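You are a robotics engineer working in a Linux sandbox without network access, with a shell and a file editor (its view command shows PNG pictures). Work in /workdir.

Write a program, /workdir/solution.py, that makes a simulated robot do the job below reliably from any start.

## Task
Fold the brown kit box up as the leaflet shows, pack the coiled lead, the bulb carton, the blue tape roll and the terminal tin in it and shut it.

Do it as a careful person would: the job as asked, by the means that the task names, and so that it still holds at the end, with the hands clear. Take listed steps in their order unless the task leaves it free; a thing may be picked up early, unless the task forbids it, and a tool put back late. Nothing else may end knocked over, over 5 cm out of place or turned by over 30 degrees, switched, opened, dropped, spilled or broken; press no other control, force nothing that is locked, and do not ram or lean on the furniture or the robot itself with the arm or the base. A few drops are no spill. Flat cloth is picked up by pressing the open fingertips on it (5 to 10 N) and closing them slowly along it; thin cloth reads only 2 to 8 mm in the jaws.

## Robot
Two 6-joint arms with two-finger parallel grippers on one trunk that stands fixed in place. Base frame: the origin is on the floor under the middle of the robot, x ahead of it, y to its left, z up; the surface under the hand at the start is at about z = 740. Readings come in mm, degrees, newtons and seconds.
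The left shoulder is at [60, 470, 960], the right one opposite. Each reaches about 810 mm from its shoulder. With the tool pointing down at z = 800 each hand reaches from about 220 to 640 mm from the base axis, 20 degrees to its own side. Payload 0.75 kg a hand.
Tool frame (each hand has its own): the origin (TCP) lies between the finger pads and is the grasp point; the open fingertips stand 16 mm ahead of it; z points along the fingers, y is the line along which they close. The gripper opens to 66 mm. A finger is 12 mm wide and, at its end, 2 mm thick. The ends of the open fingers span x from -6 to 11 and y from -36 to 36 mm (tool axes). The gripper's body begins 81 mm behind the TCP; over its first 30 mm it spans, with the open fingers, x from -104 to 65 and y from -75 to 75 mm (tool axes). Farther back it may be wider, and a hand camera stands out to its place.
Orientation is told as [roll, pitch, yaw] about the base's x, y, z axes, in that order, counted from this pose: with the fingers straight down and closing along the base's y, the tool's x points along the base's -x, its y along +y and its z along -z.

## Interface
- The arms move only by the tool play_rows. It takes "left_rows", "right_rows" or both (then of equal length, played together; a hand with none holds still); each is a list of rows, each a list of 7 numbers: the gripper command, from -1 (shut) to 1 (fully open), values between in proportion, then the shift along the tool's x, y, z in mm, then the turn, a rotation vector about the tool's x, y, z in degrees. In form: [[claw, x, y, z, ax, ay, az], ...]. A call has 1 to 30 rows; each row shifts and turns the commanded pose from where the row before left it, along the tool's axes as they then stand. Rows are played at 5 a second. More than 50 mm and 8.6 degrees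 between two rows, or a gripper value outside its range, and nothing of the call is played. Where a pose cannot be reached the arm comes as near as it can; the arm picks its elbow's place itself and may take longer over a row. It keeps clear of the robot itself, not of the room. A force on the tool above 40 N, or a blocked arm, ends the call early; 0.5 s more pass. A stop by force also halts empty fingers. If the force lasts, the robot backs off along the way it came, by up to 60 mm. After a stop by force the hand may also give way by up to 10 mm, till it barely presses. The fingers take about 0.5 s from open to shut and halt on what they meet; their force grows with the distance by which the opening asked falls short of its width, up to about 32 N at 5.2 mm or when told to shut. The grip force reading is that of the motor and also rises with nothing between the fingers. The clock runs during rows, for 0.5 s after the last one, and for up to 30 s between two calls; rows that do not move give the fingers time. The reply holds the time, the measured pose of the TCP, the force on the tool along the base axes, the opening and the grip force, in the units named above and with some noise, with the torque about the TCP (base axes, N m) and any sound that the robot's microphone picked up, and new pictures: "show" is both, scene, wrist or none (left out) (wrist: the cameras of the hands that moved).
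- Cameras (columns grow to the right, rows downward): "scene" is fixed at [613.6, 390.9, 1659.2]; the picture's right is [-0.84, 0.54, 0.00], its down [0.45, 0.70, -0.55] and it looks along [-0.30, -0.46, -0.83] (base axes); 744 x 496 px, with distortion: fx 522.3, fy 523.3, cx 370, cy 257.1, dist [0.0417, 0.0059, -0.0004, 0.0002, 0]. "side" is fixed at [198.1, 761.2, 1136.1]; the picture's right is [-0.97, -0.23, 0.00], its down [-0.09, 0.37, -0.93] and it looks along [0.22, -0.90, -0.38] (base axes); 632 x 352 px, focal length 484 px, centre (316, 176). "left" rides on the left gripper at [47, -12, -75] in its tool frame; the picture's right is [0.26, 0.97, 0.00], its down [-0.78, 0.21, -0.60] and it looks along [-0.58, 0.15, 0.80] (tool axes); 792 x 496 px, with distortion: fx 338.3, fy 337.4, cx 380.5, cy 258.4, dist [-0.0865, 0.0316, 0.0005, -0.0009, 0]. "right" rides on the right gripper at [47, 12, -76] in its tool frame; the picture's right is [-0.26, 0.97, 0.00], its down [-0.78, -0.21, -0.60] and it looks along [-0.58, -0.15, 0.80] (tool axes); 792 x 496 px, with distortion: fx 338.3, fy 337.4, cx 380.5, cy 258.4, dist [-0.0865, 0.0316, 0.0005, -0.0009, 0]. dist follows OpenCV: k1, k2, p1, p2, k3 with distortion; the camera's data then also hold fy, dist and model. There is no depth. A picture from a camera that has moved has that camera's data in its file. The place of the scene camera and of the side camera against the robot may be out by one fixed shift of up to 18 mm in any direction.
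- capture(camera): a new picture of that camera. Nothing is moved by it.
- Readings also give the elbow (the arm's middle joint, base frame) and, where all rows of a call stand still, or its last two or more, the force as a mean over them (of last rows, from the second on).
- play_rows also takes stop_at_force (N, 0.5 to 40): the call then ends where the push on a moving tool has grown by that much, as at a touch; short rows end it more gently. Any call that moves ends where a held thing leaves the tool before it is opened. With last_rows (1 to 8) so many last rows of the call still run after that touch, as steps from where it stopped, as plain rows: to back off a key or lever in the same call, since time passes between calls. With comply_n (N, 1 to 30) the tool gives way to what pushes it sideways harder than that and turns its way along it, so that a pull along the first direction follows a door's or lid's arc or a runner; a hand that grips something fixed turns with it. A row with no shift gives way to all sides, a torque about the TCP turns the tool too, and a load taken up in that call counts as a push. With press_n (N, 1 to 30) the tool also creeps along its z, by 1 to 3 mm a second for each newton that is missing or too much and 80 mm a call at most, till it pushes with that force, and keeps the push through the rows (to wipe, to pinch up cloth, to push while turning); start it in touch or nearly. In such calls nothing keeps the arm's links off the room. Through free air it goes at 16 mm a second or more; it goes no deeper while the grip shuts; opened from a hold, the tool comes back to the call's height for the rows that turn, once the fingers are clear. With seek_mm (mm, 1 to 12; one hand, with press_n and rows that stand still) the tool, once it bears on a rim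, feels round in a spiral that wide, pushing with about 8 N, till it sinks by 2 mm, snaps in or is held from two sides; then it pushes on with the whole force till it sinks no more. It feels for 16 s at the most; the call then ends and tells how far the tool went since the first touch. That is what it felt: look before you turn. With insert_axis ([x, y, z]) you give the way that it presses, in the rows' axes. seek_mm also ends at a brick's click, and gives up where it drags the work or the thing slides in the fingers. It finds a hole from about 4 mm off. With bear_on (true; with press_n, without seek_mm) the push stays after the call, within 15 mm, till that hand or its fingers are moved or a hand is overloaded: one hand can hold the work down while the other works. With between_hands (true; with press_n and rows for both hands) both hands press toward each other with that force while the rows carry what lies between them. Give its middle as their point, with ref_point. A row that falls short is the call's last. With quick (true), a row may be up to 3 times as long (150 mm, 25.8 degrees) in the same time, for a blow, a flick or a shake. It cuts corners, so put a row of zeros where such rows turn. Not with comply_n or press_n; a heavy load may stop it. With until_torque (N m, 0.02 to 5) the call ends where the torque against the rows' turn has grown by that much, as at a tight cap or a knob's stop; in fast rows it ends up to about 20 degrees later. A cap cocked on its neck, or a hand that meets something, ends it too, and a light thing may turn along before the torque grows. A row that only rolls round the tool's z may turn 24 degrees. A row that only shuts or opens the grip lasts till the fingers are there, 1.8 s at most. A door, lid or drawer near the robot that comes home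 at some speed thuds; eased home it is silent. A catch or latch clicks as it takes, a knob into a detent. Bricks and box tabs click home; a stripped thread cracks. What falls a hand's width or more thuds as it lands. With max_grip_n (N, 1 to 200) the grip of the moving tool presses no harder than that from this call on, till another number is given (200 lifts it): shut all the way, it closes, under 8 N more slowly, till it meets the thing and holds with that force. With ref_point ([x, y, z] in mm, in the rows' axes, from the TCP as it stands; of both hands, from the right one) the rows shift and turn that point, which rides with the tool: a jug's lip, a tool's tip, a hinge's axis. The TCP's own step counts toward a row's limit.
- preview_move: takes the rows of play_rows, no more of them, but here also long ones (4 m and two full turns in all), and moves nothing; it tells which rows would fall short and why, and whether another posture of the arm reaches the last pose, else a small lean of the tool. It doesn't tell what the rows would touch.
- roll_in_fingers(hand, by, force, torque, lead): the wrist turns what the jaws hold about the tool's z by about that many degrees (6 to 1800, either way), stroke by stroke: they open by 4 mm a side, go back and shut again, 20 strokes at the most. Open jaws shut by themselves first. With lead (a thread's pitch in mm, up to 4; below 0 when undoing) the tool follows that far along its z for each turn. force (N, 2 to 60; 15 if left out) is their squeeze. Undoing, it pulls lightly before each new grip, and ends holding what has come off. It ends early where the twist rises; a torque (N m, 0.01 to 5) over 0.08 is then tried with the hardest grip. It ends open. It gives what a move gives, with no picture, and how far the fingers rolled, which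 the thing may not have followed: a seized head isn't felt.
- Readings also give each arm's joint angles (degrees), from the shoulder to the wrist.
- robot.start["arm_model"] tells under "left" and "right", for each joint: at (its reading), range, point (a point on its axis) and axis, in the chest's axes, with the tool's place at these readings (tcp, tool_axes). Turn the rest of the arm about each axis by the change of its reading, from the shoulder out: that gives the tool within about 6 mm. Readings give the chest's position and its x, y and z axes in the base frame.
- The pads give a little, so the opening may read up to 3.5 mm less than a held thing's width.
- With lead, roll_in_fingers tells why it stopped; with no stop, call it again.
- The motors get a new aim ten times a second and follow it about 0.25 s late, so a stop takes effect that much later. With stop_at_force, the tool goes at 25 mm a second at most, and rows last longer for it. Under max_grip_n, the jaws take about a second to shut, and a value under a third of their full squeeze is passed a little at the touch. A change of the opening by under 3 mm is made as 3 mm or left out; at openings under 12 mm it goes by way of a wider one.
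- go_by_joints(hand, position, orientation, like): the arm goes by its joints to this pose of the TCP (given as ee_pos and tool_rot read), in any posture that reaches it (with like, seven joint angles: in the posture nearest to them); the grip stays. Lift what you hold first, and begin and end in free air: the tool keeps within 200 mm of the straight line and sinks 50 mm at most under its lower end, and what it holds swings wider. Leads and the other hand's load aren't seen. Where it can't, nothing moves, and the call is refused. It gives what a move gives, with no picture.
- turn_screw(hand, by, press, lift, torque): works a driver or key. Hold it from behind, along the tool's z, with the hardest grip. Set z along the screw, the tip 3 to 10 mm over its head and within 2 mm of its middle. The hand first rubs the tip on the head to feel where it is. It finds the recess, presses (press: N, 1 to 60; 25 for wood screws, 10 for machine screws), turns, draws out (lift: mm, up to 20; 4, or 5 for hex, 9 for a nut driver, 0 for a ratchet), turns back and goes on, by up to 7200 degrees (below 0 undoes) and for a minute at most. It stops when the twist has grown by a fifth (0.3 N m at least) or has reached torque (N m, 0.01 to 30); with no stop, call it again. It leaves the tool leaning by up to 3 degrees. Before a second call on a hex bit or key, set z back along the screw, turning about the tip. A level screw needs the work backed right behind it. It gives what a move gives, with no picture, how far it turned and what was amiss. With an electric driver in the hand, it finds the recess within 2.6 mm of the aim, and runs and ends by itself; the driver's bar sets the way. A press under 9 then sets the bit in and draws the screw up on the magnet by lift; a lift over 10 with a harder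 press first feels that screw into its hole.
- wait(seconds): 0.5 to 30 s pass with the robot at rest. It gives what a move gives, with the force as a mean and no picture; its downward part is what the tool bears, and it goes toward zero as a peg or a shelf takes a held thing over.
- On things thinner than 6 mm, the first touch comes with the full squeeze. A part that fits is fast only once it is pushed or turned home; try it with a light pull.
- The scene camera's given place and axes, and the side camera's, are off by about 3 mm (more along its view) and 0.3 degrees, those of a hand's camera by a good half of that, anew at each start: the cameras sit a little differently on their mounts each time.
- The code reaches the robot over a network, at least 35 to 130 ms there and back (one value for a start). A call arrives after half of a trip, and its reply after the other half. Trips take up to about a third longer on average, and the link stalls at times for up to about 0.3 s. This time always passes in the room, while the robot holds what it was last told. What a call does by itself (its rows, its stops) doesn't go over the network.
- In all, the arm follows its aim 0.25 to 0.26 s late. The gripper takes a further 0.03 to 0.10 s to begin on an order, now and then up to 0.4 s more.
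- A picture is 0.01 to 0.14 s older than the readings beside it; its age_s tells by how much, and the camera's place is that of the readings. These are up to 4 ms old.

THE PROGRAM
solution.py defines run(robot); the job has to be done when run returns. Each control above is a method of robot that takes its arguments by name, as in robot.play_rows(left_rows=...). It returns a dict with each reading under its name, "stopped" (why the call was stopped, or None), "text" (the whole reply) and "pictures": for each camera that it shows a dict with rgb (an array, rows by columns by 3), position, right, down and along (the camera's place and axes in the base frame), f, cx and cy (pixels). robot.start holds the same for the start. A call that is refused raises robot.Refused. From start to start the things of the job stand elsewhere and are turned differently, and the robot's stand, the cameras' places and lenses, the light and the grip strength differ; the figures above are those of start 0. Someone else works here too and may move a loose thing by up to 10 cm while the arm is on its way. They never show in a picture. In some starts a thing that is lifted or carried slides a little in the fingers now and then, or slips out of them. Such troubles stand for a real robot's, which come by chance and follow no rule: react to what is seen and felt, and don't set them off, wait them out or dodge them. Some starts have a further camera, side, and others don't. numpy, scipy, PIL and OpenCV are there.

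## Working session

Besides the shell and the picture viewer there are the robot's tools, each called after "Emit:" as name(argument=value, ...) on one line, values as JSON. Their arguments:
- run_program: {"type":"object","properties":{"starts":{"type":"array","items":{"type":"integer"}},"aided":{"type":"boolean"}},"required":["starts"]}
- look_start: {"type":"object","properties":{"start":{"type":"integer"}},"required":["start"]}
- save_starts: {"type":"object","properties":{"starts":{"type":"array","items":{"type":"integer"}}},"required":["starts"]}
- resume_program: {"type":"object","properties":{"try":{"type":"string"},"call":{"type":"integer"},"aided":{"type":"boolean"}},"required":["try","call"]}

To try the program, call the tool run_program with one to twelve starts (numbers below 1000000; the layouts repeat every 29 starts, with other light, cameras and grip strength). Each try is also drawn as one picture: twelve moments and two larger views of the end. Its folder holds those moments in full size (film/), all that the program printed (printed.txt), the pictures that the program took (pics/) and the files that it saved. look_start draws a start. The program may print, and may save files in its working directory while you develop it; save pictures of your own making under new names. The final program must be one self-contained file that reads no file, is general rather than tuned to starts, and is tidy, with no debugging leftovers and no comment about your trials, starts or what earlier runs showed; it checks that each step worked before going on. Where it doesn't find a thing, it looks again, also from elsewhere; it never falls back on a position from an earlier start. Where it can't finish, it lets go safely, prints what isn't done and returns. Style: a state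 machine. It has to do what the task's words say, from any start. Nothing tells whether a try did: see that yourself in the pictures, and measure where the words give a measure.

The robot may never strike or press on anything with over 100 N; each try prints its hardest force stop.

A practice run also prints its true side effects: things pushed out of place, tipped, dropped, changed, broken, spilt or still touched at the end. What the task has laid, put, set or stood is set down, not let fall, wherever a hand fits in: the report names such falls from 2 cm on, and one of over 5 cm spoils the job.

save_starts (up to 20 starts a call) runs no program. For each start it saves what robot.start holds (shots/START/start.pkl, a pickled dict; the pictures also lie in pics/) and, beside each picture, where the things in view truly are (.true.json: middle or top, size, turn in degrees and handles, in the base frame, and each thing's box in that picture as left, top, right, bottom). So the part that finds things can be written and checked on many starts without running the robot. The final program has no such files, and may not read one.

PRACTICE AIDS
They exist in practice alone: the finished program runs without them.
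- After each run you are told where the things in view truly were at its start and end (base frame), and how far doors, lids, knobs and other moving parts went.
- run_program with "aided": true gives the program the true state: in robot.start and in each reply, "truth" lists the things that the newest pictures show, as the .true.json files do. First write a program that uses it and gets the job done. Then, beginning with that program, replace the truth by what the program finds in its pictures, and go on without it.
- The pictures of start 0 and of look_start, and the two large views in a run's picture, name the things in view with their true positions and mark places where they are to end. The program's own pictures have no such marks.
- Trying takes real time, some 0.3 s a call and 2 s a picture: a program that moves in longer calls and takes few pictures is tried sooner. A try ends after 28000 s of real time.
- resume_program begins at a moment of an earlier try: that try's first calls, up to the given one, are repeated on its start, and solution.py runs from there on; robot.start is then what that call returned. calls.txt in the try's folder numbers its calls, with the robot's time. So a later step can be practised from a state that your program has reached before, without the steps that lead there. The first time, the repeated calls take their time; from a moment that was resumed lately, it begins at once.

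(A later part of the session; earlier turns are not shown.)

```bash
cd /workdir; wc -l src/*; ls runs | tail -20; cat src/u_job.py
```

```text
  350 src/a_core.py
   44 src/b_box.py
  364 src/c_vision.py
  134 src/d_hands.py
  743 src/u_job.py
 1635 total
058_start96
059_start111
060_start111
061_start86
062_start84
063_start84
064_start100
064_start104
064_start106
064_start112
064_start114
064_start115
064_start90
064_start91
064_start94
064_start95
064_start97
064_start98
065_start100
066_start100


# ---------------------------------------------------------------- the job

F, B = HANDS  # the left hand works at the box's front, the right one at its lid
FAR, NEAR = -1, 1
BODY_X = 212  # at the table's height the fingers keep this far from the robot's middle
CAUGHT = 30  # how far a pinch bends the panel that it takes
# Where the hands pass low beyond the box's ends.
HAND_LANES = np.array([(x, y, TABLE_Z) for y, x0, x1 in ((335, 335, 385), (270, 335, 530), (-410, 400, 450))
                       for x in np.linspace(x0, x1, 5)])
SIDES, WINGS = ([(panel, s) for s in (FAR, NEAR)] for panel in ("side", "wing"))


def place(x, y):
    return pose([x, y, TABLE_Z], rz(180))


def tilted(side, angle, pivot):
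    """The motion that rolls the box so that this side comes off the table."""
    return pose([-side * pivot, 0, 0], ry(-side * angle)) @ pose([side * pivot, 0, 0])


def check(condition, complaint):
    if not condition:
        raise Trouble(complaint)


class Bench:
    """What is known of the table, the box and the things, and the moves that all steps share."""

    def __init__(self, robot):
        self.rig = Rig(robot)
        self.arm, self.faults = self.rig.arm, (Trouble, robot.Refused, np.linalg.LinAlgError)
        self.box, self.angles, self.edge, self.items, self.spots = None, {}, None, {}, None
        self.handle = None  # the front hand's pose in the box's frame while it holds the box
        self.load = None  # the hand that carries a thing, the thing's name, and the hand's pose for setting it down
        self.views = []  # the first pictures, kept till the table is surveyed
        self.unsure = ()  # the creases that the present step is working
        self.middle = 0  # the place along the box that the back hand looks at
        self.attempt = 0

    # ------------------------------------------------------------ moves

    def way_to(self, hand, T, height):
        start = raised(self.arm[hand].aim, height)
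        return [start] + swing(hand, start, raised(T, height)) + [T]

    def go(self, hand, T, gap, height=110):
        """Up, across and down to T."""
        way = self.way_to(hand, T, height)
        self.rig.move({hand: way}, gaps={hand: [self.arm[hand].gap] + [gap] * (len(way) - 1)})

    def shift(self, hand, *v, speed=25.0):
        self.rig.move({hand: shifted(self.arm[hand].aim, *v)}, speed)

    def lookout(self, hand, height=200):
        """A pose on the hand's own side from which it sees the box."""
        s = SIGN[hand]
        x, y, _ = apply(self.box, [30, self.middle if hand == B else 0, 0])
        return within_reach(hand, aimed([x, y - s * (height - 45), TABLE_Z + height], 78 * s, 90))

    def park(self, hand):
        self.go(hand, aimed([330, -400 * SIGN[hand], TABLE_Z + 240], 0, 90), OPEN)

    def hold(self, hand, point, heading, dip=60, roll=0, force=10, above=15):
        """Presses on a point of the box with two fingertips."""
        T = self.box @ aimed([*point, CARD][:3], heading, dip, roll)
        self.go(hand, shifted(T, 0, 0, above), 0)
        self.rig.settle(hand, within=1.5)
        self.rig.move({hand: T}, 6)
        self.rig.bear(hand, force)

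    def let_up(self, hand):
        self.rig.bear(hand, 0)
        self.shift(hand, 0, 0, 20, speed=8)

    def pinch(self, hand, least=0.6, most=3.5):
        check(least < self.rig.grip(hand, 0, 4) < most, "a pinch missed the card")

    def let_go(self, hand, gap=OPEN, back=45):
        self.rig.grip(hand, gap)
        self.handle = None if hand == F else self.handle
        self.rig.move({hand: self.arm[hand].aim @ pose([0, 0, -back])}, 12)

    def release_all(self):
        """Sets down what is carried and takes both hands off the work."""
        load, self.load, self.handle = self.load, None, None
        if load:
            hand, name, T = load
            self.rig.wait(1)
            if self.arm[hand].width > 20:
                self.go(hand, shifted(T, 0, 0, 8), 0, 73)
                self.rig.move({hand: T}, 3)
            self.items[name] = pose([*self.arm[hand].at[:2, 3], TABLE_Z], self.items[name][:3, :3])
        for hand in (B, F):
            arm = self.arm[hand]
            if arm.push.any():
                self.rig.bear(hand, 0)
            arm.trim[:] = 0
            self.rig.grip(hand, min(OPEN, arm.width + 14), max_grip_n=200)
            if arm.aim[2, 3] < TABLE_Z + 170:
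                back = arm.aim @ pose([0, 0, -70])
                self.rig.move({hand: back if inverse(hand, back)[1] > 1 else shifted(arm.aim, 0, 0, 45)}, 10)

    def recover(self):
        self.release_all()
        if self.edge is not None:
            self.look(*self.unsure)

    # ------------------------------------------------------------ looking

    def views_from(self, poses):
        for hand, T in poses:
            self.go(hand, T, OPEN)
            if self.arm[hand].width < OPEN - 3:
                self.rig.grip(hand, OPEN)
            yield self.rig.picture(hand)

    def look(self, *unsure, hands=HANDS):
        """Finds the box and its creases anew with the free hands, searching for the unsure creases' angles."""
        hands = hands if self.handle is None else [B]
        near = [[(26, 6)]] + [[(0, 0), (26, 6)]] * bool(unsure)
        for height, plans in ((200, near), (280, [[(156, 36), (91, 12)]]), (330, [[(221, 66), (91, 12)]])):
            views = list(self.views_from([(h, self.lookout(h, height)) for h in hands]))
            misfit, box, angles = min((find_box(views, self.box, self.angles, unsure, plan) for plan in plans), key=lambda f: f[0])
            if misfit < 0.06:
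                self.box = box
                self.angles.update({crease: angles[crease] for name in unsure for crease in stances(name)[0]})
                if self.handle is not None:
                    self.handle = inv(box) @ self.arm[F].aim
                return
        raise Trouble("the box isn't to be seen")

    def scan_poses(self, hand, wide):
        places = [(320, 250), (320, 450)] + wide * [(470, 560), (520, 350), (520, 170), (330, 60)]
        return [(hand, within_reach(hand, aimed([x, -y * SIGN[hand], TABLE_Z + 260], 0, 97))) for x, y in places]

    def hunt(self, name):
        """Searches the whole table for a thing."""
        for hand in HANDS:
            self.park(OTHER[hand])
            for view in self.views_from(self.scan_poses(hand, True)):
                item = best_sighting([view], ITEMS[name])
                if item is not None:
                    self.items[name] = item
                    return
        raise Trouble(f"the {name} isn't to be seen")

    # ------------------------------------------------------------ moving things

    def hand_for(self, name):
        return F if self.items[name][1, 3] > 0 else B

    def carry_item(self, name, destinations, height):
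        """Takes a thing to the first of the hand poses that destinations gives for a grasp, and sets it down there."""
        kind, hand, planned = ITEMS[name], self.hand_for(name), None
        rim = apply(self.box, placed(RIM, self.angles))
        obstacles = np.vstack([rim[rim[:, 2] > TABLE_Z + 5]]
                              + [apply(T, item_corners(ITEMS[other])) for other, T in self.items.items() if other != name])
        for _ in range(5):
            item = self.items[name]
            if planned is None or norm((item - planned)[:2, 3]) > 12 or abs(wrap(yaw_of(item) - yaw_of(planned))) > 20:
                plan = next(((T, width, goal) for T, width, cost in item_grasps(self.arm[hand], item, kind)
                             if not in_the_way(T, min(OPEN, width + 32), obstacles)
                             for goal in destinations(hand, item, T, cost)
                             if self.arm[hand].reaches(goal, raised(goal, height + 7), raised(goal @ pose([0, 0, -65]), 95), spare=4)), None)
                check(plan, f"the {name} can't be reached")
                planned, (grasp, width, goal) = item, plan
                grasp = inv(item) @ grasp
            self.go(hand, item @ grasp @ pose([0, 0, -50]), OPEN, 95)
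            self.rig.settle(hand, within=2)
            seen = best_sighting([self.rig.picture(hand)], kind, item)
            if seen is None:
                self.shift(hand, 0, 0, 130)
                seen = best_sighting([self.rig.picture(hand)], kind)
            if seen is None:
                self.hunt(name)
                raise Trouble(f"the {name} has been moved")
            twist = 0 if kind.length == kind.width else wrap(2 * (yaw_of(seen) - yaw_of(item))) / 2
            self.items[name] = pose(seen[:3, 3], rz(yaw_of(item) + twist))
            if norm((seen - item)[:2, 3]) < 6 and abs(twist) < 8:
                break
        grasp = self.items[name] @ grasp
        self.rig.move({hand: grasp @ pose([0, 0, -kind.band[1] - 2])}, 10, gaps={hand: min(OPEN, width + 32)})
        self.rig.settle(hand, within=1)
        self.rig.move({hand: grasp}, 5)
        if self.arm[hand].miss[2] > 3:
            self.rig.settle(hand, within=3, tries=2)
        check(self.arm[hand].miss[2] < 6, f"the hand came down on the {name}")
        check(width - 6 < self.rig.grip(hand, 0, 8, max_grip_n=14) < 63, f"the hand missed the {name}")
        self.load = hand, name, grasp
        self.go(hand, raised(goal, height + 7), 0, height + 7)
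        self.load = hand, name, goal
        self.rig.settle(hand, within=2)
        self.rig.move({hand: shifted(goal, 0, 0, 7)}, 10)
        self.rig.settle(hand, within=1.5, tries=2)
        self.rig.move({hand: goal}, 3)
        check(self.arm[hand].width > width - 8, f"the {name} slipped")
        self.load, self.items[name] = None, goal @ inv(grasp) @ self.items[name]
        self.rig.grip(hand, min(OPEN, self.arm[hand].width + 8), max_grip_n=200)
        self.rig.move({hand: raised(goal @ pose([0, 0, -65]), 70)}, 10)
        self.rig.grip(hand, OPEN)
        seen = best_sighting([self.rig.picture(hand)], kind, self.items[name])
        check(seen is not None, f"the {name} isn't where it was set down")
        self.items[name] = seen

    def set_aside(self, name, keep_free):
        """Moves a thing to the nearest bare spot that is clear of these points and easy to reach."""
        def destinations(hand, item, grasp, _):
            others = np.array([T[:3, 3] for other, T in self.items.items() if other != name])
            spots = self.spots[(distance_to(self.spots, keep_free) > 68) & (distance_to(self.spots, others) > 88)
                               & (abs(norm((self.spots - shoulder(hand))[:, :2], axis=1) - 420) < 130)]
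            for spot in sorted(spots, key=lambda p: norm(p - item[:3, 3])):
                yield pose(spot, rz(heading_from(hand, spot) - heading_from(hand, item[:3, 3]))) @ pose(-item[:3, 3]) @ grasp
        self.carry_item(name, destinations, 40)

    def handy(self, name):
        grasps = item_grasps(self.arm[self.hand_for(name)], self.items[name], ITEMS[name])
        return next(grasps, (0, 0, np.inf))[2] <= 10

    # ------------------------------------------------------------ moving the box

    def at_edge(self, distance, y, farthest=600):
        """A place for the box by the table's edge; the farther off that is, the more toward the back hand."""
        x = self.edge[0, 3]
        return self.edge @ pose([np.clip(farthest - x, 36, distance), y - np.clip(x - 250, 0, 45), 0], rz(180))

    def on_table(self, x, y):
        """A place for the box with enough of its base on the table."""
        return place(max(x, self.edge[0, 3] + 62), y)

    def inland(self):
        return (inv(self.edge) @ self.box)[0, 3]

    def drag(self, goal):
        """Slides the flat blank with both hands pressed on it."""
        boxes = [blend(self.box, goal, s) for s in np.linspace(0, 1, 5)]
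        ways = {h: [pointing(h, apply(box, [0, 10 + 160 * SIGN[h], CARD])) for box in boxes] for h in HANDS}
        for h in HANDS:
            self.go(h, shifted(ways[h][0], 0, 0, 12), 0)
        self.rig.settle(*HANDS, within=2)
        self.rig.move({h: ways[h][0] for h in HANDS}, 4)
        travel = {h: norm((way[-1] - way[0])[:3, 3]) + 1 for h, way in ways.items()}
        for h in HANDS:  # the hand that is the pivot mustn't hold the other one back
            self.rig.bear(h, 2.5 + 6.5 * travel[h] / max(travel.values()))
        self.rig.move({h: ways[h][1:] for h in HANDS}, 7, 2)
        for h in HANDS:
            self.rig.bear(h, 0)
        self.rig.move({h: shifted(self.arm[h].aim, 0, 0, 30) for h in HANDS}, 8)
        self.box = goal

    def slide_box(self, goal):
        for _ in range(7):
            self.look()
            off = inv(goal) @ self.box
            if abs(off[0, 3]) < 7 and abs(off[1, 3]) < 15 and abs(yaw_of(off)) < 2.5:
                return
            self.drag(blend(self.box, goal, min(1.2, 40 / (abs(yaw_of(off)) + 1))))
        raise Trouble("the flat box doesn't follow the hands")

    def take_box(self):
        """Pinches the box at its front, by the finished wall or else by the raised inner wall."""
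        if self.angles.get("front", 0) > 80:
            handle = aimed([0, -82.85, 20], 90, 90, -90)
            self.go(F, self.box @ shifted(handle, 0, 0, 45), 28)
            self.rig.settle(F, within=2)
            self.rig.move({F: self.box @ handle}, 10)
            self.rig.settle(F)
            self.pinch(F, 5, 10)
        else:
            handle = folded("inner", {"top": 48}) @ aimed(panel_point("inner", 0, 25, CARD / 2), 85, 0, -90)
            self.go(F, self.box @ shifted(handle, 0, -32, 0), 58)
            self.rig.settle(F, within=2)
            self.rig.move({F: self.box @ handle}, 8)
            self.rig.settle(F, within=2)
            self.pinch(F)
            self.angles["top"] = 48
        self.handle = handle

    def carry_box(self, goal):
        if self.handle is None:
            if "front" not in self.angles and abs(yaw_of(inv(goal) @ self.box)) > 15:
                self.slide_box(self.on_table(385, 0))
            self.take_box()
        for _ in range(3):
            self.rig.move({F: goal @ self.handle}, 8, 2)
            self.box = goal
            self.look()
            if norm((self.box - goal)[:2, 3]) < 7 and abs(wrap(yaw_of(self.box) - yaw_of(goal))) < 3:
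                return
        raise Trouble("the box doesn't follow the hand")

    def leave_box(self, goal, *unsure):
        """Sees to it that the box stands about there with the hands off it."""
        if norm((self.box - goal)[:2, 3]) > 25 or abs(wrap(yaw_of(self.box) - yaw_of(goal))) > 6:
            self.carry_box(goal)
        if self.handle is not None:
< truncated lines 326-462 >
...(station, *names)
        self.hold(OTHER[worker], (0, held), 90 * s, 58)
        for name in names:
            if self.angles[name] < 84:
                self.overfold(worker, name, along, -90 * s, 152 + 4 * self.attempt)
        self.let_up(OTHER[worker])
        self.look(*names)
        check(min(self.angles[name] for name in names) > 80, "a wall doesn't stay up")

    def lead_ear(self, name):
        """One finger holds the creased front panels down while the other pushes a front ear in over their edge."""
        def stroke(*keys):
            self.rig.move({F: [key(*k) for k in keys]}, 6, 5, {F: [k[0] for k in keys]})

        def key(gap, x, y, z, side, ear):
            R = ear_grasp(name, side, ear)[:3, :3]
            return self.box @ by_outer_finger(("side", name[1]), [name[1] * x, y, z], R, gap)
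        self.go(F, key(OPEN, 128, -110, 38, 102, -37), OPEN, 100)
        self.rig.settle(F, within=2)
        stroke((OPEN, 108, -118, 12, 102, -37))
        self.rig.bear(F, 4)
        stroke((OPEN, 68, -120, 12, 102, -37))
        self.rig.bear(F, 0)
        stroke((44, 68, -119, 26, 95, -25), (24, 70, -119, 28, 88, 0), (12, 74, -120, 28, 88, 24))
        self.angles.update({"top": 35})

    def fold_ear(self, hand, name, peak, seconds, rest):
        def way(start, end):
            return [self.box @ ear_grasp(name, 88, a) for a in np.linspace(start, end, 2 + int(abs(end - start) / 4))]
        start = self.angles[name]
        if hand == F and start < 20:
            self.lead_ear(name)
            start = 24
        else:
            self.go(hand, way(start, 115)[0], OPEN, 90)
        self.rig.settle(hand, within=2)
        self.pinch(hand)
        self.angles[name] = 40
        arc = way(start, 115) + list(takewhile(self.arm[hand].reaches, way(115, peak)[1:]))
        self.rig.move({hand: arc})
        self.rig.wait(seconds)
        check(self.arm[hand].width > 0.6, "an ear slipped")
        self.angles[name] = rest
        self.rig.move({hand: arc[-2:-12:-1]})
        self.rig.grip(hand, 36)
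        self.rig.move({hand: raised(self.arm[hand].aim, 90)})

    def fold_ears(self, hand):
        t = int(SIGN[hand])
        self.leave_box(self.on_table(385, 0))
        self.hold(OTHER[hand], (0, -50 * t), 90 * t)
        for name in [("ear", s, t) for s in (FAR, NEAR) if self.angles["ear", s, t] < 60]:
            if hand == F:
                self.fold_ear(F, name, 140, 5, 81)
            else:  # back ears that stand out would wedge the back wall
                self.fold_ear(B, name, 150, 25, 88)
        self.let_up(OTHER[hand])
        self.look()

    def raise_front(self):
        """Lifts the front wall by the inner wall, so that both stand up for the fingers to get behind."""
        self.take_box()
        grasp = inv(folded("inner", {"top": 48})) @ self.handle

        def way(angles):
            return [self.box @ folded("inner", {"front": a, "top": b}) @ grasp for a, b in angles]
        self.rig.move({F: way((a, 48 - 0.3 * a) for a in range(7, 85, 7))}, 8)
        self.rig.wait(3)
        self.rig.move({F: way((a, 60 - 0.45 * a) for a in range(77, 44, -7))}, 8)
        self.let_go(F)
        self.angles.update(front=42, top=35, inner=0)

    def sweep_inner(self):
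        """With one finger behind the front wall, the other sweeps the inner wall over and down."""
        def key(front, inner, dip):
            foot, inward = vec(-85.7, CARD / 2), vec(sind(front), cosd(front))
            upper = foot + 55 * vec(-cosd(front), sind(front)) + 42 * vec(sind(inner), cosd(inner)) + 2 * vec(-cosd(inner), sind(inner))
            return *upper, ((upper - foot) @ inward + 1) / cosd(front - dip), dip

        def stroke(*keys):
            way = [self.box @ aimed([-15, y - gap / 2 * sind(dip), z - gap / 2 * cosd(dip)], 90, dip, -90) for y, z, gap, dip in keys]
            self.rig.move({F: way}, 5, 4, {F: [gap for _, _, gap, _ in keys]})
        if self.angles.get("inner", 0) > 15:  # it has sprung open, and the fingers straddle it at once
            self.go(F, self.box @ aimed([-15, -140, 30], 90, 42, -90), 54)
            stroke(*[(-49 - 40 * cosd(front), 41 + 40 * sind(front), 54, 42) for front in (20, 40, 60)], key(85, 45, 30))
        else:
            self.go(F, self.box @ aimed([-15, -168, 44], 90, 40, -90), 14)
            stroke((-160, 50, 14, 40), (-120, 64, 22, 36), key(85, 45, 30))
        self.arm[F].push = -4 * UP
        for keys in ([key(88, 70, 38), key(88, 95, 48)], [key(88, 120, 60)], [key(88, 140, 72)], [key(89, 160, 84)]):
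            stroke(*keys)
        self.rig.move({F: self.box @ aimed([-15, -76, 11], 90, 93, -90)}, 3, 3)
        self.angles.update({"front": 90, "top": 86, "inner": 93, **{name: 90 for name in SIDES}})
        self.angles.update({("ear", s, -1): 90 for s in (FAR, NEAR)})
        self.rock_wall(-15)

    def rock_wall(self, x):
        """Pinches the doubled wall and rocks it, which works the inner wall's tabs toward their slots."""
        self.rig.grip(F, 0, 6, max_grip_n=200)
        self.arm[F].push = 0 * UP
        for rocks in range(8):
            if self.rig.clicks >= 2 or rocks >= 3 and self.arm[F].width < 8:
                break
            for dip in (80, 96):
                self.rig.move({F: self.box @ aimed([x, -86 + self.arm[F].width / 2, 14], 90, dip, -90)}, spin=3)
        check(5 < self.arm[F].width < 10, "the inner wall doesn't close up")
        self.rig.grip(F, 30)
        self.shift(F, 0, 0, 65)

    def wipe_wall(self, x):
        """Strokes down the doubled wall with a light grip, which draws the inner wall down close to the outer one."""
        T = self.box @ aimed([x, -82.5, 26], 90, 90, -90)
        self.go(F, shifted(T, 0, 0, 45), 28)
        self.rig.settle(F, within=2)
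        self.rig.move({F: T}, 10)
        self.rig.settle(F)
        self.rig.grip(F, 0, 10, max_grip_n=8)
        self.rig.bear(F, 22)
        self.rig.bear(F, 0)

    def press_wall(self, x, y, force):
        self.hold(F, (x, y, 55), 90, 90, -90, force, 8)
        self.let_up(F)

    def roll_in(self):
        """Folds the front wall up and over the ears, and works at it till its tabs click into their slots."""
        self.unsure = ["front"]
        if self.angles.get("front", 0) < 80:
            flat = max(self.angles.get("front", 0), self.angles.get("inner", 0)) < 25
            if flat:
                self.leave_box(self.on_table(385, 0))
            self.hold(B, (0, 26), -95, 66, 180)
            if flat:
                self.raise_front()
            self.sweep_inner()
        for x in (-15, -45, 45):
            if self.rig.clicks < 2:
                self.press_wall(x, -81.5, 13 + 2 * self.attempt)
            if self.rig.clicks < 2:
                self.look("front", hands=[F])
                check(self.angles["front"] > 80, "the front wall has sprung open")
                self.wipe_wall(x)
                self.rock_wall(x)
        if self.arm[B].push.any():
            self.let_up(B)
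        self.look()
        check(self.rig.clicks >= 2, "the tabs haven't clicked home")

    def pack(self, name):
        def destinations(_, item, grasp, cost):
            for side in (1, -1) if cost < 25 else ():
                slot = self.box @ pose([*ITEMS[name].slot, CARD], rz(90 + 90 * side - atand(grasp[1, 1], grasp[0, 1])))
                yield slot @ pose(-item[:3, 3]) @ grasp
        self.middle = 60
        self.leave_box(self.on_table(378, 0))
        self.park(OTHER[self.hand_for(name)])
        if not self.handy(name):
            self.set_aside(name, apply(self.box, placed(FACES, self.angles)))
        self.carry_item(name, destinations, 66)
        check((abs((inv(self.box) @ self.items[name])[:2, 3]) < 50).all(), f"the {name} isn't in the box")

    def hold_by_tin(self):
        self.hold(F, (*(inv(self.box) @ self.items["terminal tin"])[:2, 3], 22.5), 90, 60, 180, 12)

    def lift_lid(self):
        """The front hand holds the box down; the other one lifts the lid by its flap, so that the back wall's crease gives."""
        self.middle = 150
        self.leave_box(self.on_table(378, 0))
        self.look("flap")
        self.unsure = ["lid"]
        if self.angles.get("back", 0) > 10:
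            return
        self.hold_by_tin()
        grasp = aimed(panel_point("flap", 0, 19, CARD / 2), -90, 0, 90)

        def way(angles):
            return [self.box @ folded("flap", {"back": b, "flap": f}) @ grasp for b, f in angles]
        T, = way([(0, self.angles["flap"] + 3)])
        self.go(B, T @ pose([0, 0, -40]), 28)
        self.rig.settle(B, within=2)
        self.rig.move({B: T}, 8)
        self.pinch(B)
        arc = way((back, min(60, 76 - back / 3)) for back in range(4, 69, 4))
        self.rig.move({B: arc}, 9)
        self.rig.wait(5)
        self.rig.move({B: arc[-2:8:-1]}, 9)
        self.let_go(B)
        self.angles.update(back=16, lid=11)

    def push_lid(self):
        """The back hand gets under the lid and pushes first the back wall up, then the lid over, while the other stays the box."""
        def behind_lid(back, lid, along, dip):
            return self.box @ aimed(apply(folded("lid", {"back": back, "lid": lid}), [0, along, -2]), -90, dip, 90)
        lid = np.clip(self.angles["lid"], 20, 58)
        if self.angles["back"] + self.angles["lid"] > 60:
            self.back_up(F, 25)
        elif not self.arm[F].push.any():
            self.hold_by_tin()
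        way = [behind_lid(back, 0, along, dip) for back, along, dip in
               ((11, 275, 30), (20, 265, 18), (27, 245, 12), (36, 235, 12), (45, 215, 12), (50, 190, 18), (30, 168, 32), (13, 150, 42),
                (15, 132, 42), (30, 125, 42), (50, 124, 42), (70, 124, 42), (89, 126, 40))]
        self.go(B, shifted(way[0], *(self.box[:3, 1] * 95)), 0, 200)
        self.rig.settle(B, within=3, tries=2)
        self.rig.move({B: way}, 8)
        self.rig.wait(10)
        if self.arm[F].push.any():
            self.rig.move({B: way[-2:-4:-1]}, 8)
            self.let_up(F)
            self.rig.move({F: [self.box @ aimed(p, 90, 60, 180) for p in ([20, -40, 70], [0, -130, 90])]})
            self.back_up(F, 25)
            self.rig.move({B: way[-2:]}, 8)
        self.rig.settle(B, within=2, tries=2)
        self.rig.move({B: [behind_lid(88, lid, along, 30) for along in (145, 190, 245)]}, 10)
        self.rig.move({B: [behind_lid(90, a, 245, 32) for a in np.linspace(lid, 62, 7)]}, 8)
        self.rig.settle(B, within=2)
        self.rig.move({F: self.box @ shifted(inv(self.box) @ self.arm[F].aim, 0, -40, 20)})
        self.angles.update(back=89, lid=62)

    def back_up(self, hand, height):
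        """Sets the shut fingertips against the wall on the hand's own side."""
        s = SIGN[hand]
        T = self.box @ aimed([0, 87.5 * s, height], -90 * s, 40, 90 * s)
        self.go(hand, shifted(T, *(self.box[:3, 1] * 15 * s)), 0, 60)
        self.rig.settle(hand, within=2, tries=2)
        self.rig.move({hand: T}, 4)

    def shut(self):
        """The front hand straddles the lid's edge, bends the flap in and lowers it; the other backs the box."""
        def key(slope, flap, lever=25, off=0):
            angles = {"back": 90, "lid": 90 - slope, "flap": flap}
            upper = apply(folded("lid", angles), [0, 282, -1 - off])
            lower = apply(folded("flap", angles), panel_point("flap", 0, lever, -1 - off))
            return self.box @ aimed((upper + lower) / 2, 90, atand(*(upper - lower)[1:]), -90), norm(upper - lower)

        def stroke(*keys):
            self.rig.move({F: [T for T, _ in keys]}, 4, 4, {F: [gap for _, gap in keys]})
        self.unsure = ["lid"]
        if self.angles["back"] + self.angles["lid"] < 100:
            self.leave_box(self.on_table(378, 0), "lid")
        self.push_lid()
        before = self.box
        self.look(hands=[F])
        check(norm((self.box - before)[:2, 3]) < 20, "the box has slid away")
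        self.go(F, *key(28, 58, off=10), 150)
        self.rig.settle(F, within=2)
        stroke(key(28, 58), key(28, 70))
        self.rig.move({B: self.arm[B].aim @ pose([0, 0, -130])})
        self.back_up(B, 45)
        stroke(*[key(28, flap) for flap in range(80, 121, 10)])
        self.rig.settle(F, within=2, tries=2)
        stroke(key(23, 120), key(18, 120), key(14.5, 116))
        check(self.arm[F].miss[2] < 8, "the flap doesn't go in")
        stroke(key(12, 110, 19), key(10, 104, 14))
        stroke(*[(self.box @ aimed([0, -62 - 20 * sind(dip), z - 20 * cosd(dip)], 90, dip, -90), 40)
                 for z, dip in ((74, 66), (63, 76), (55, 84))])
        self.rig.wait(12)
        self.let_go(B, 0)
        self.shift(F, 0, 0, 25, speed=8)
        self.press_wall(0, -82.5, 12)
        self.middle = 60
        self.angles.update(back=88, lid=92, flap=88)
        self.look("lid")
        check(self.angles["lid"] > 80, "the lid doesn't stay shut")


ATTEMPTS = 5
STEPS = {
    "find the flat box": Job.find_blank,
    "calibrate the arms": Job.calibrate_arms,
    "survey the table": Job.survey_table,
    "make room": Job.make_room,
    "lay the blank over the table's edge": Job.lay_over_edge,
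    "get hold of the blank": Job.crease_front,
    "raise the far side": lambda job: job.raise_panel(("side", FAR), job.at_edge(86, -20, 378), 30, -52),
    "raise the near side": lambda job: job.raise_panel(("side", NEAR), place(460, 15), 30, -175),
    "stand the sides up": lambda job: job.stand_up(SIDES, job.on_table(380, 0), F, -45, 50),
    "fold the front ears in": lambda job: job.fold_ears(F),
    "fold the back ears in": lambda job: job.fold_ears(B),
    "roll the front wall in": Job.roll_in,
    "raise the far wing": lambda job: job.raise_panel(("wing", FAR), job.at_edge(90, 80, 385), 225, -45),
    "raise the near wing": lambda job: job.raise_panel(("wing", NEAR), place(460, 120), 225, -175),
    "raise the flap": lambda job: job.raise_panel("flap", job.on_table(380, 60), -20, -70, 120),
    "stand the wings up": lambda job: job.stand_up(WINGS, job.on_table(380, 60), B, 250, 160),
    **{f"pack the {name}": lambda job, name=name: job.pack(name) for name in ITEMS},
    "lift the lid": Job.lift_lid,
    "shut the box": Job.shut}


def work(job, state):
    """Runs the state machine: a step leads on to the next, names another, or is tried again after a new look."""
    states = list(STEPS) + ["done"]
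    while state != "done" and job.attempt < ATTEMPTS:
        try:
            if job.attempt:
                job.recover()
            state, job.attempt, job.unsure = STEPS[state](job) or states[states.index(state) + 1], 0, ()
        except job.faults as trouble:
            print(f"{state}: {trouble}")
            job.attempt += 1
    if state != "done":
        with suppress(*job.faults):
            job.release_all()
            for hand in HANDS:
                job.park(hand)
        print("Not done:", "; ".join(states[states.index(state):-1]))


def run(robot):
    work(Job(robot), "find the flat box")
```

```bash
cd /workdir; sed -n 322,466p src/u_job.py; echo ------; diff work/src_e40/u_job.py src/u_job.py; diff work/src_e40/d_hands.py src/d_hands.py
```

```text
            return [raised(self.box @ behind(name, a, depth_of(name) - 11, along, aimed([0, 0, 0], heading, 55)[:3, :3]), 9)
                    for a in np.linspace(start, end, 2 + int(abs(end - start) / 8))]
        forth, back = way(min(self.angles[name], 75) - 14, goal), way(goal, 75)
        self.go(hand, shifted(forth[0], *(self.box[:3, :2] @ PANELS[name][2] * 14)), OPEN)
        self.rig.settle(hand, within=2.5, tries=3)
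        self.rig.move({hand: forth}, 8)
        for _ in range(8):
            if pressed_angle(name, inv(self.box) @ self.arm[hand].at) > goal - 4:
                break
            self.rig.settle(hand, tries=1)
        self.rig.wait(10)
        self.arm[hand].trim[:] = 0
        self.rig.move({hand: back + [raised(back[-1], 90)]}, 10)
        self.angles[name] = 90
        self.angles.update({ear: -24 for ear, (parent, *_) in PANELS.items() if parent == name})  # the table has bent them back


class Job(Bench):
    """The steps. Each checks its work and raises Trouble if it has to be done again."""

    def find_blank(self):
        shift = 40 * self.attempt
        poses = [(h, aimed([380, -(290 - shift) * SIGN[h], TABLE_Z + 350 - shift], 80 * SIGN[h], 90)) for h in HANDS]
        self.views = list(self.views_from(poses))
        found = [lock_on(v, search_box([v], pose([430, 0, TABLE_Z]), {}, 260, 180)) for v in self.views]
        rim, self.box = max(found, key=lambda sighting: len(sighting[0][0]))
        check(len(rim[0]) > 70, "the flat box isn't to be seen")
        if self.box[0, 0] > 0 and not isinstance(self.rig.robot, Mirror):
            self.rig.mirror()
            return "find the flat box"

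    def calibrate_arms(self):
        views = list(self.views)
        for hand in HANDS:
            self.park(OTHER[hand])
            views += self.views_from((hand, T) for T in survey_poses(hand, apply(self.box, [0, 40 + 30 * self.attempt, 0])))
        errors, self.box, agreeing = calibrate(views, self.box)
        check(agreeing >= 5 - self.attempt // 2, "the pictures of the flat box don't agree")
        for hand, arm in self.arm.items():
            arm.base, arm.offset, arm.mount = errors[hand]
        for view in views:
            view.pose = view.camera(*errors[view.hand])
        self.views = views

    def survey_table(self):
        for hand in (B, F):
            self.views += self.views_from(self.scan_poses(hand, self.attempt > 0))
        edge = find_table_edge(self.views)
        check(edge is not None, "the table's edge isn't to be seen")
        for name, kind in ITEMS.items():
            self.items[name] = best_sighting(self.views, kind)
            check(self.items[name] is not None, f"the {name} isn't to be seen")
        spots = bare_spots(self.views)
        self.edge, self.spots, self.views = edge, spots[(spots[:, 0] > edge[0, 3] + 60) & (spots[:, 0] < 610)], []

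    def make_room(self):
        """Sets aside what lies where the box will be moved, and what is hard to reach."""
        stations = [self.at_edge(72, 0), self.at_edge(86, -20, 378), place(460, 15)]
        blank = placed(np.vstack([RIM, FACES]), {})
        swept = np.vstack([apply(blend(a, b, s), blank) for a, b in zip([self.box] + stations, stations)
                           for s in (0, 0.3, 0.7, 1)] + [HAND_LANES])
        for name in sorted(ITEMS, key=lambda name: -abs(self.items[name][1, 3])):
            if distance_to(self.items[name][None, :3, 3], swept)[0] < 55 or not self.handy(name):
                self.park(OTHER[self.hand_for(name)])
                self.set_aside(name, swept)

    def lay_over_edge(self):
        self.slide_box(self.at_edge(72, 0))

    def crease_front(self):
        """Seesaws the blank on the table's edge, pinches the lifted front end and bends it at the wall's top."""
        if self.attempt:
            self.lay_over_edge()
        pivot = self.inland()
        press = self.box @ aimed([pivot + 34, 50, 8], -45, 60, 90)
        back = max(0, BODY_X + 2 * self.attempt - self.arm[B].reading_at(press)[0, 3])
        press, lever = shifted(press, back, 0, 0), 34 - back
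        self.go(B, press, 0)
        self.rig.settle(B)
        self.shift(B, 0, 0, -4 - 0.36 * lever - 2 * self.attempt, speed=2)
        self.rig.settle(B, tries=2)
        check(self.arm[B].miss[2] < 3, "the blank doesn't tip")
        grasp = aimed(panel_point("top", -25, 1, CARD / 2), 85, 0, -90)
        # Card that is pinched across the crease works itself out; fingers that stop short would bend the next crease.
        self.catch(F, "top", grasp @ pose([0, 0, 3]), self.box @ tilted(FAR, 18, pivot), 54, 62, 0)
        self.rig.move({F: self.box @ folded("top", {"top": 60}) @ grasp, B: shifted(press, 0, 0, 15)}, 4, 3)
        self.go(B, self.lookout(B), OPEN)
        self.crank(F, "top", grasp, 60, 100, 50)
        self.handle, self.angles["top"] = folded("top", {"top": 50}) @ grasp, 50

    def raise_panel(self, name, station, along, heading, peak=100):
        """Tilts the box with the front hand so that the other one can pinch a panel and bend it up."""
        if self.angles.get(name, 0) > 35:
            return
        self.middle, tilt = 0 if name in SIDES else 150, 17 + 3 * self.attempt
        side, self.unsure = FAR if name == "flap" else name[1], [name]
        self.carry_box(station)
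        pivot = 86 if side == NEAR else min(86, self.inland())
        self.rig.move({F: self.box @ tilted(side, tilt, pivot) @ self.handle}, 5, 2)
        grasp = aimed(panel_point(name, along, depth_of(name) - 27, CARD / 2), heading, 0, -90 * side)
        self.catch(B, name, grasp, self.box @ tilted(side, tilt, pivot), OPEN, 30, 8)
        steps = np.linspace(0, 1, 5)[1:]
        boxes = [self.box @ tilted(side, tilt * (1 - s), pivot) for s in steps]
        self.rig.move({F: [box @ self.handle for box in boxes],
                       B: [box @ folded(name, {name: CAUGHT + 35 * s}) @ grasp for box, s in zip(boxes, steps)]}, 5)
        self.crank(B, name, grasp, CAUGHT + 35, peak, 0.7 * peak)
        self.let_go(B)
        self.angles[name] = 0.55 * peak - 8
        self.look()

    def stand_up(self, names, station, worker, along, held):
        """Overfolds two raised panels while the other hand holds the box down."""
        s, self.unsure = SIGN[worker], names
        self.leave_box(station, *names)
        self.hold(OTHER[worker], (0, held), 90 * s, 58)
        for name in names:
            if self.angles[name] < 84:
                self.overfold(worker, name, along, -90 * s, 152 + 4 * self.attempt)
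        self.let_up(OTHER[worker])
        self.look(*names)
        check(min(self.angles[name] for name in names) > 80, "a wall doesn't stay up")

    def lead_ear(self, name):
        """One finger holds the creased front panels down while the other pushes a front ear in over their edge."""
        def stroke(*keys):
            self.rig.move({F: [key(*k) for k in keys]}, 6, 5, {F: [k[0] for k in keys]})

        def key(gap, x, y, z, side, ear):
            R = ear_grasp(name, side, ear)[:3, :3]
            return self.box @ by_outer_finger(("side", name[1]), [name[1] * x, y, z], R, gap)
        self.go(F, key(OPEN, 128, -110, 38, 102, -37), OPEN, 100)
        self.rig.settle(F, within=2)
        stroke((OPEN, 108, -118, 12, 102, -37))
        self.rig.bear(F, 4)
        stroke((OPEN, 68, -120, 12, 102, -37))
        self.rig.bear(F, 0)
        stroke((44, 68, -119, 26, 95, -25), (24, 70, -119, 28, 88, 0), (12, 74, -120, 28, 88, 24))
        self.angles.update({"top": 35})

    def fold_ear(self, hand, name, peak, seconds, rest):
        def way(start, end):
            return [self.box @ ear_grasp(name, 88, a) for a in np.linspace(start, end, 2 + int(abs(end - start) / 4))]
        start = self.angles[name]
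        if hand == F and start < 20:
            self.lead_ear(name)
------
410,411c410
<         self.handle, self.angles["top"] = shifted(folded("top", {"top": 50}) @ grasp, 0, 0, 3), 50
<         self.rig.move({F: self.box @ self.handle})
---
>         self.handle, self.angles["top"] = folded("top", {"top": 50}) @ grasp, 50
445,453c444,459
<     def flatten_front(self):
<         """Presses the inner wall down again; the ears have to pass just over its crease."""
<         way = [self.box @ aimed(apply(folded("top", {"top": a}), [0, -170, 4]), 90, 90 - a / 3) for a in (70, 50, 30, 10, -8)]
<         self.go(F, way[0], 0, 90)
<         self.rig.move({F: way[1:]}, 6)
<         self.rig.bear(F, 9)
<         self.rig.wait(5 + 5 * self.attempt)
<         self.let_up(F)
<         self.angles["top"] = 15
---
>     def lead_ear(self, name):
>         """One finger holds the creased front panels down while the other pushes a front ear in over their edge."""
>         def stroke(*keys):
>             self.rig.move({F: [key(*k) for k in keys]}, 6, 5, {F: [k[0] for k in keys]})
> 
>         def key(gap, x, y, z, side, ear):
>             R = ear_grasp(name, side, ear)[:3, :3]
>             return self.box @ by_outer_finger(("side", name[1]), [name[1] * x, y, z], R, gap)
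>         self.go(F, key(OPEN, 128, -110, 38, 102, -37), OPEN, 100)
>         self.rig.settle(F, within=2)
>         stroke((OPEN, 108, -118, 12, 102, -37))
>         self.rig.bear(F, 4)
>         stroke((OPEN, 68, -120, 12, 102, -37))
>         self.rig.bear(F, 0)
>         stroke((44, 68, -119, 26, 95, -25), (24, 70, -119, 28, 88, 0), (12, 74, -120, 28, 88, 24))
>         self.angles.update({"top": 35})
456,458d461
<         _, s, t = name
<         grasp = hand_pose([s * 114, t * 122, CARD / 2], [-s, 0.1 * t, 0], camera=[0, t, 0])
< 
460,461c463
<             return [self.box @ folded(name, {("side", s): 88, name: a}) @ grasp
<                     for a in np.linspace(start, end, 2 + int(abs(end - start) / 4))]
---
>             return [self.box @ ear_grasp(name, 88, a) for a in np.linspace(start, end, 2 + int(abs(end - start) / 4))]
463,464c465,469
<         lead_in = way(start, max(start, 24))
<         self.go(hand, lead_in[0], OPEN, 90)
---
>         if hand == F and start < 20:
>             self.lead_ear(name)
>             start = 24
>         else:
>             self.go(hand, way(start, 115)[0], OPEN, 90)
467,471d471
<         self.rig.move({hand: lead_in})
<         if self.arm[hand].width > 2.6:  # it is twisting the fingers apart
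<             self.rig.move({hand: lead_in[::-1]})
<             self.angles[name] = start / 2
<             raise Trouble("an ear has caught on the flat wall")
473c473
<         arc = way(max(start, 24), 115) + list(takewhile(self.arm[hand].reaches, way(115, peak)[1:]))
---
>         arc = way(start, 115) + list(takewhile(self.arm[hand].reaches, way(115, peak)[1:]))
488d487
<                 self.flatten_front()
27c27
< def by_outer_finger(name, point, R):
---
> def by_outer_finger(name, point, R, gap=OPEN):
29c29,35
<     return pose(point, R) @ pose([0, -outer_finger(name, R) * OPEN / 2, 0])
---
>     return pose(point, R) @ pose([0, -outer_finger(name, R) * gap / 2, 0])
> 
> 
> def ear_grasp(name, side, ear):
>     """The hand pose that pinches an ear from above, at these angles of its side and of itself."""
>     _, s, t = name
>     return folded(name, {("side", s): side, name: ear}) @ hand_pose([s * 114, t * 122, CARD / 2], [-s, 0.1 * t, 0], camera=[0, t, 0])
```

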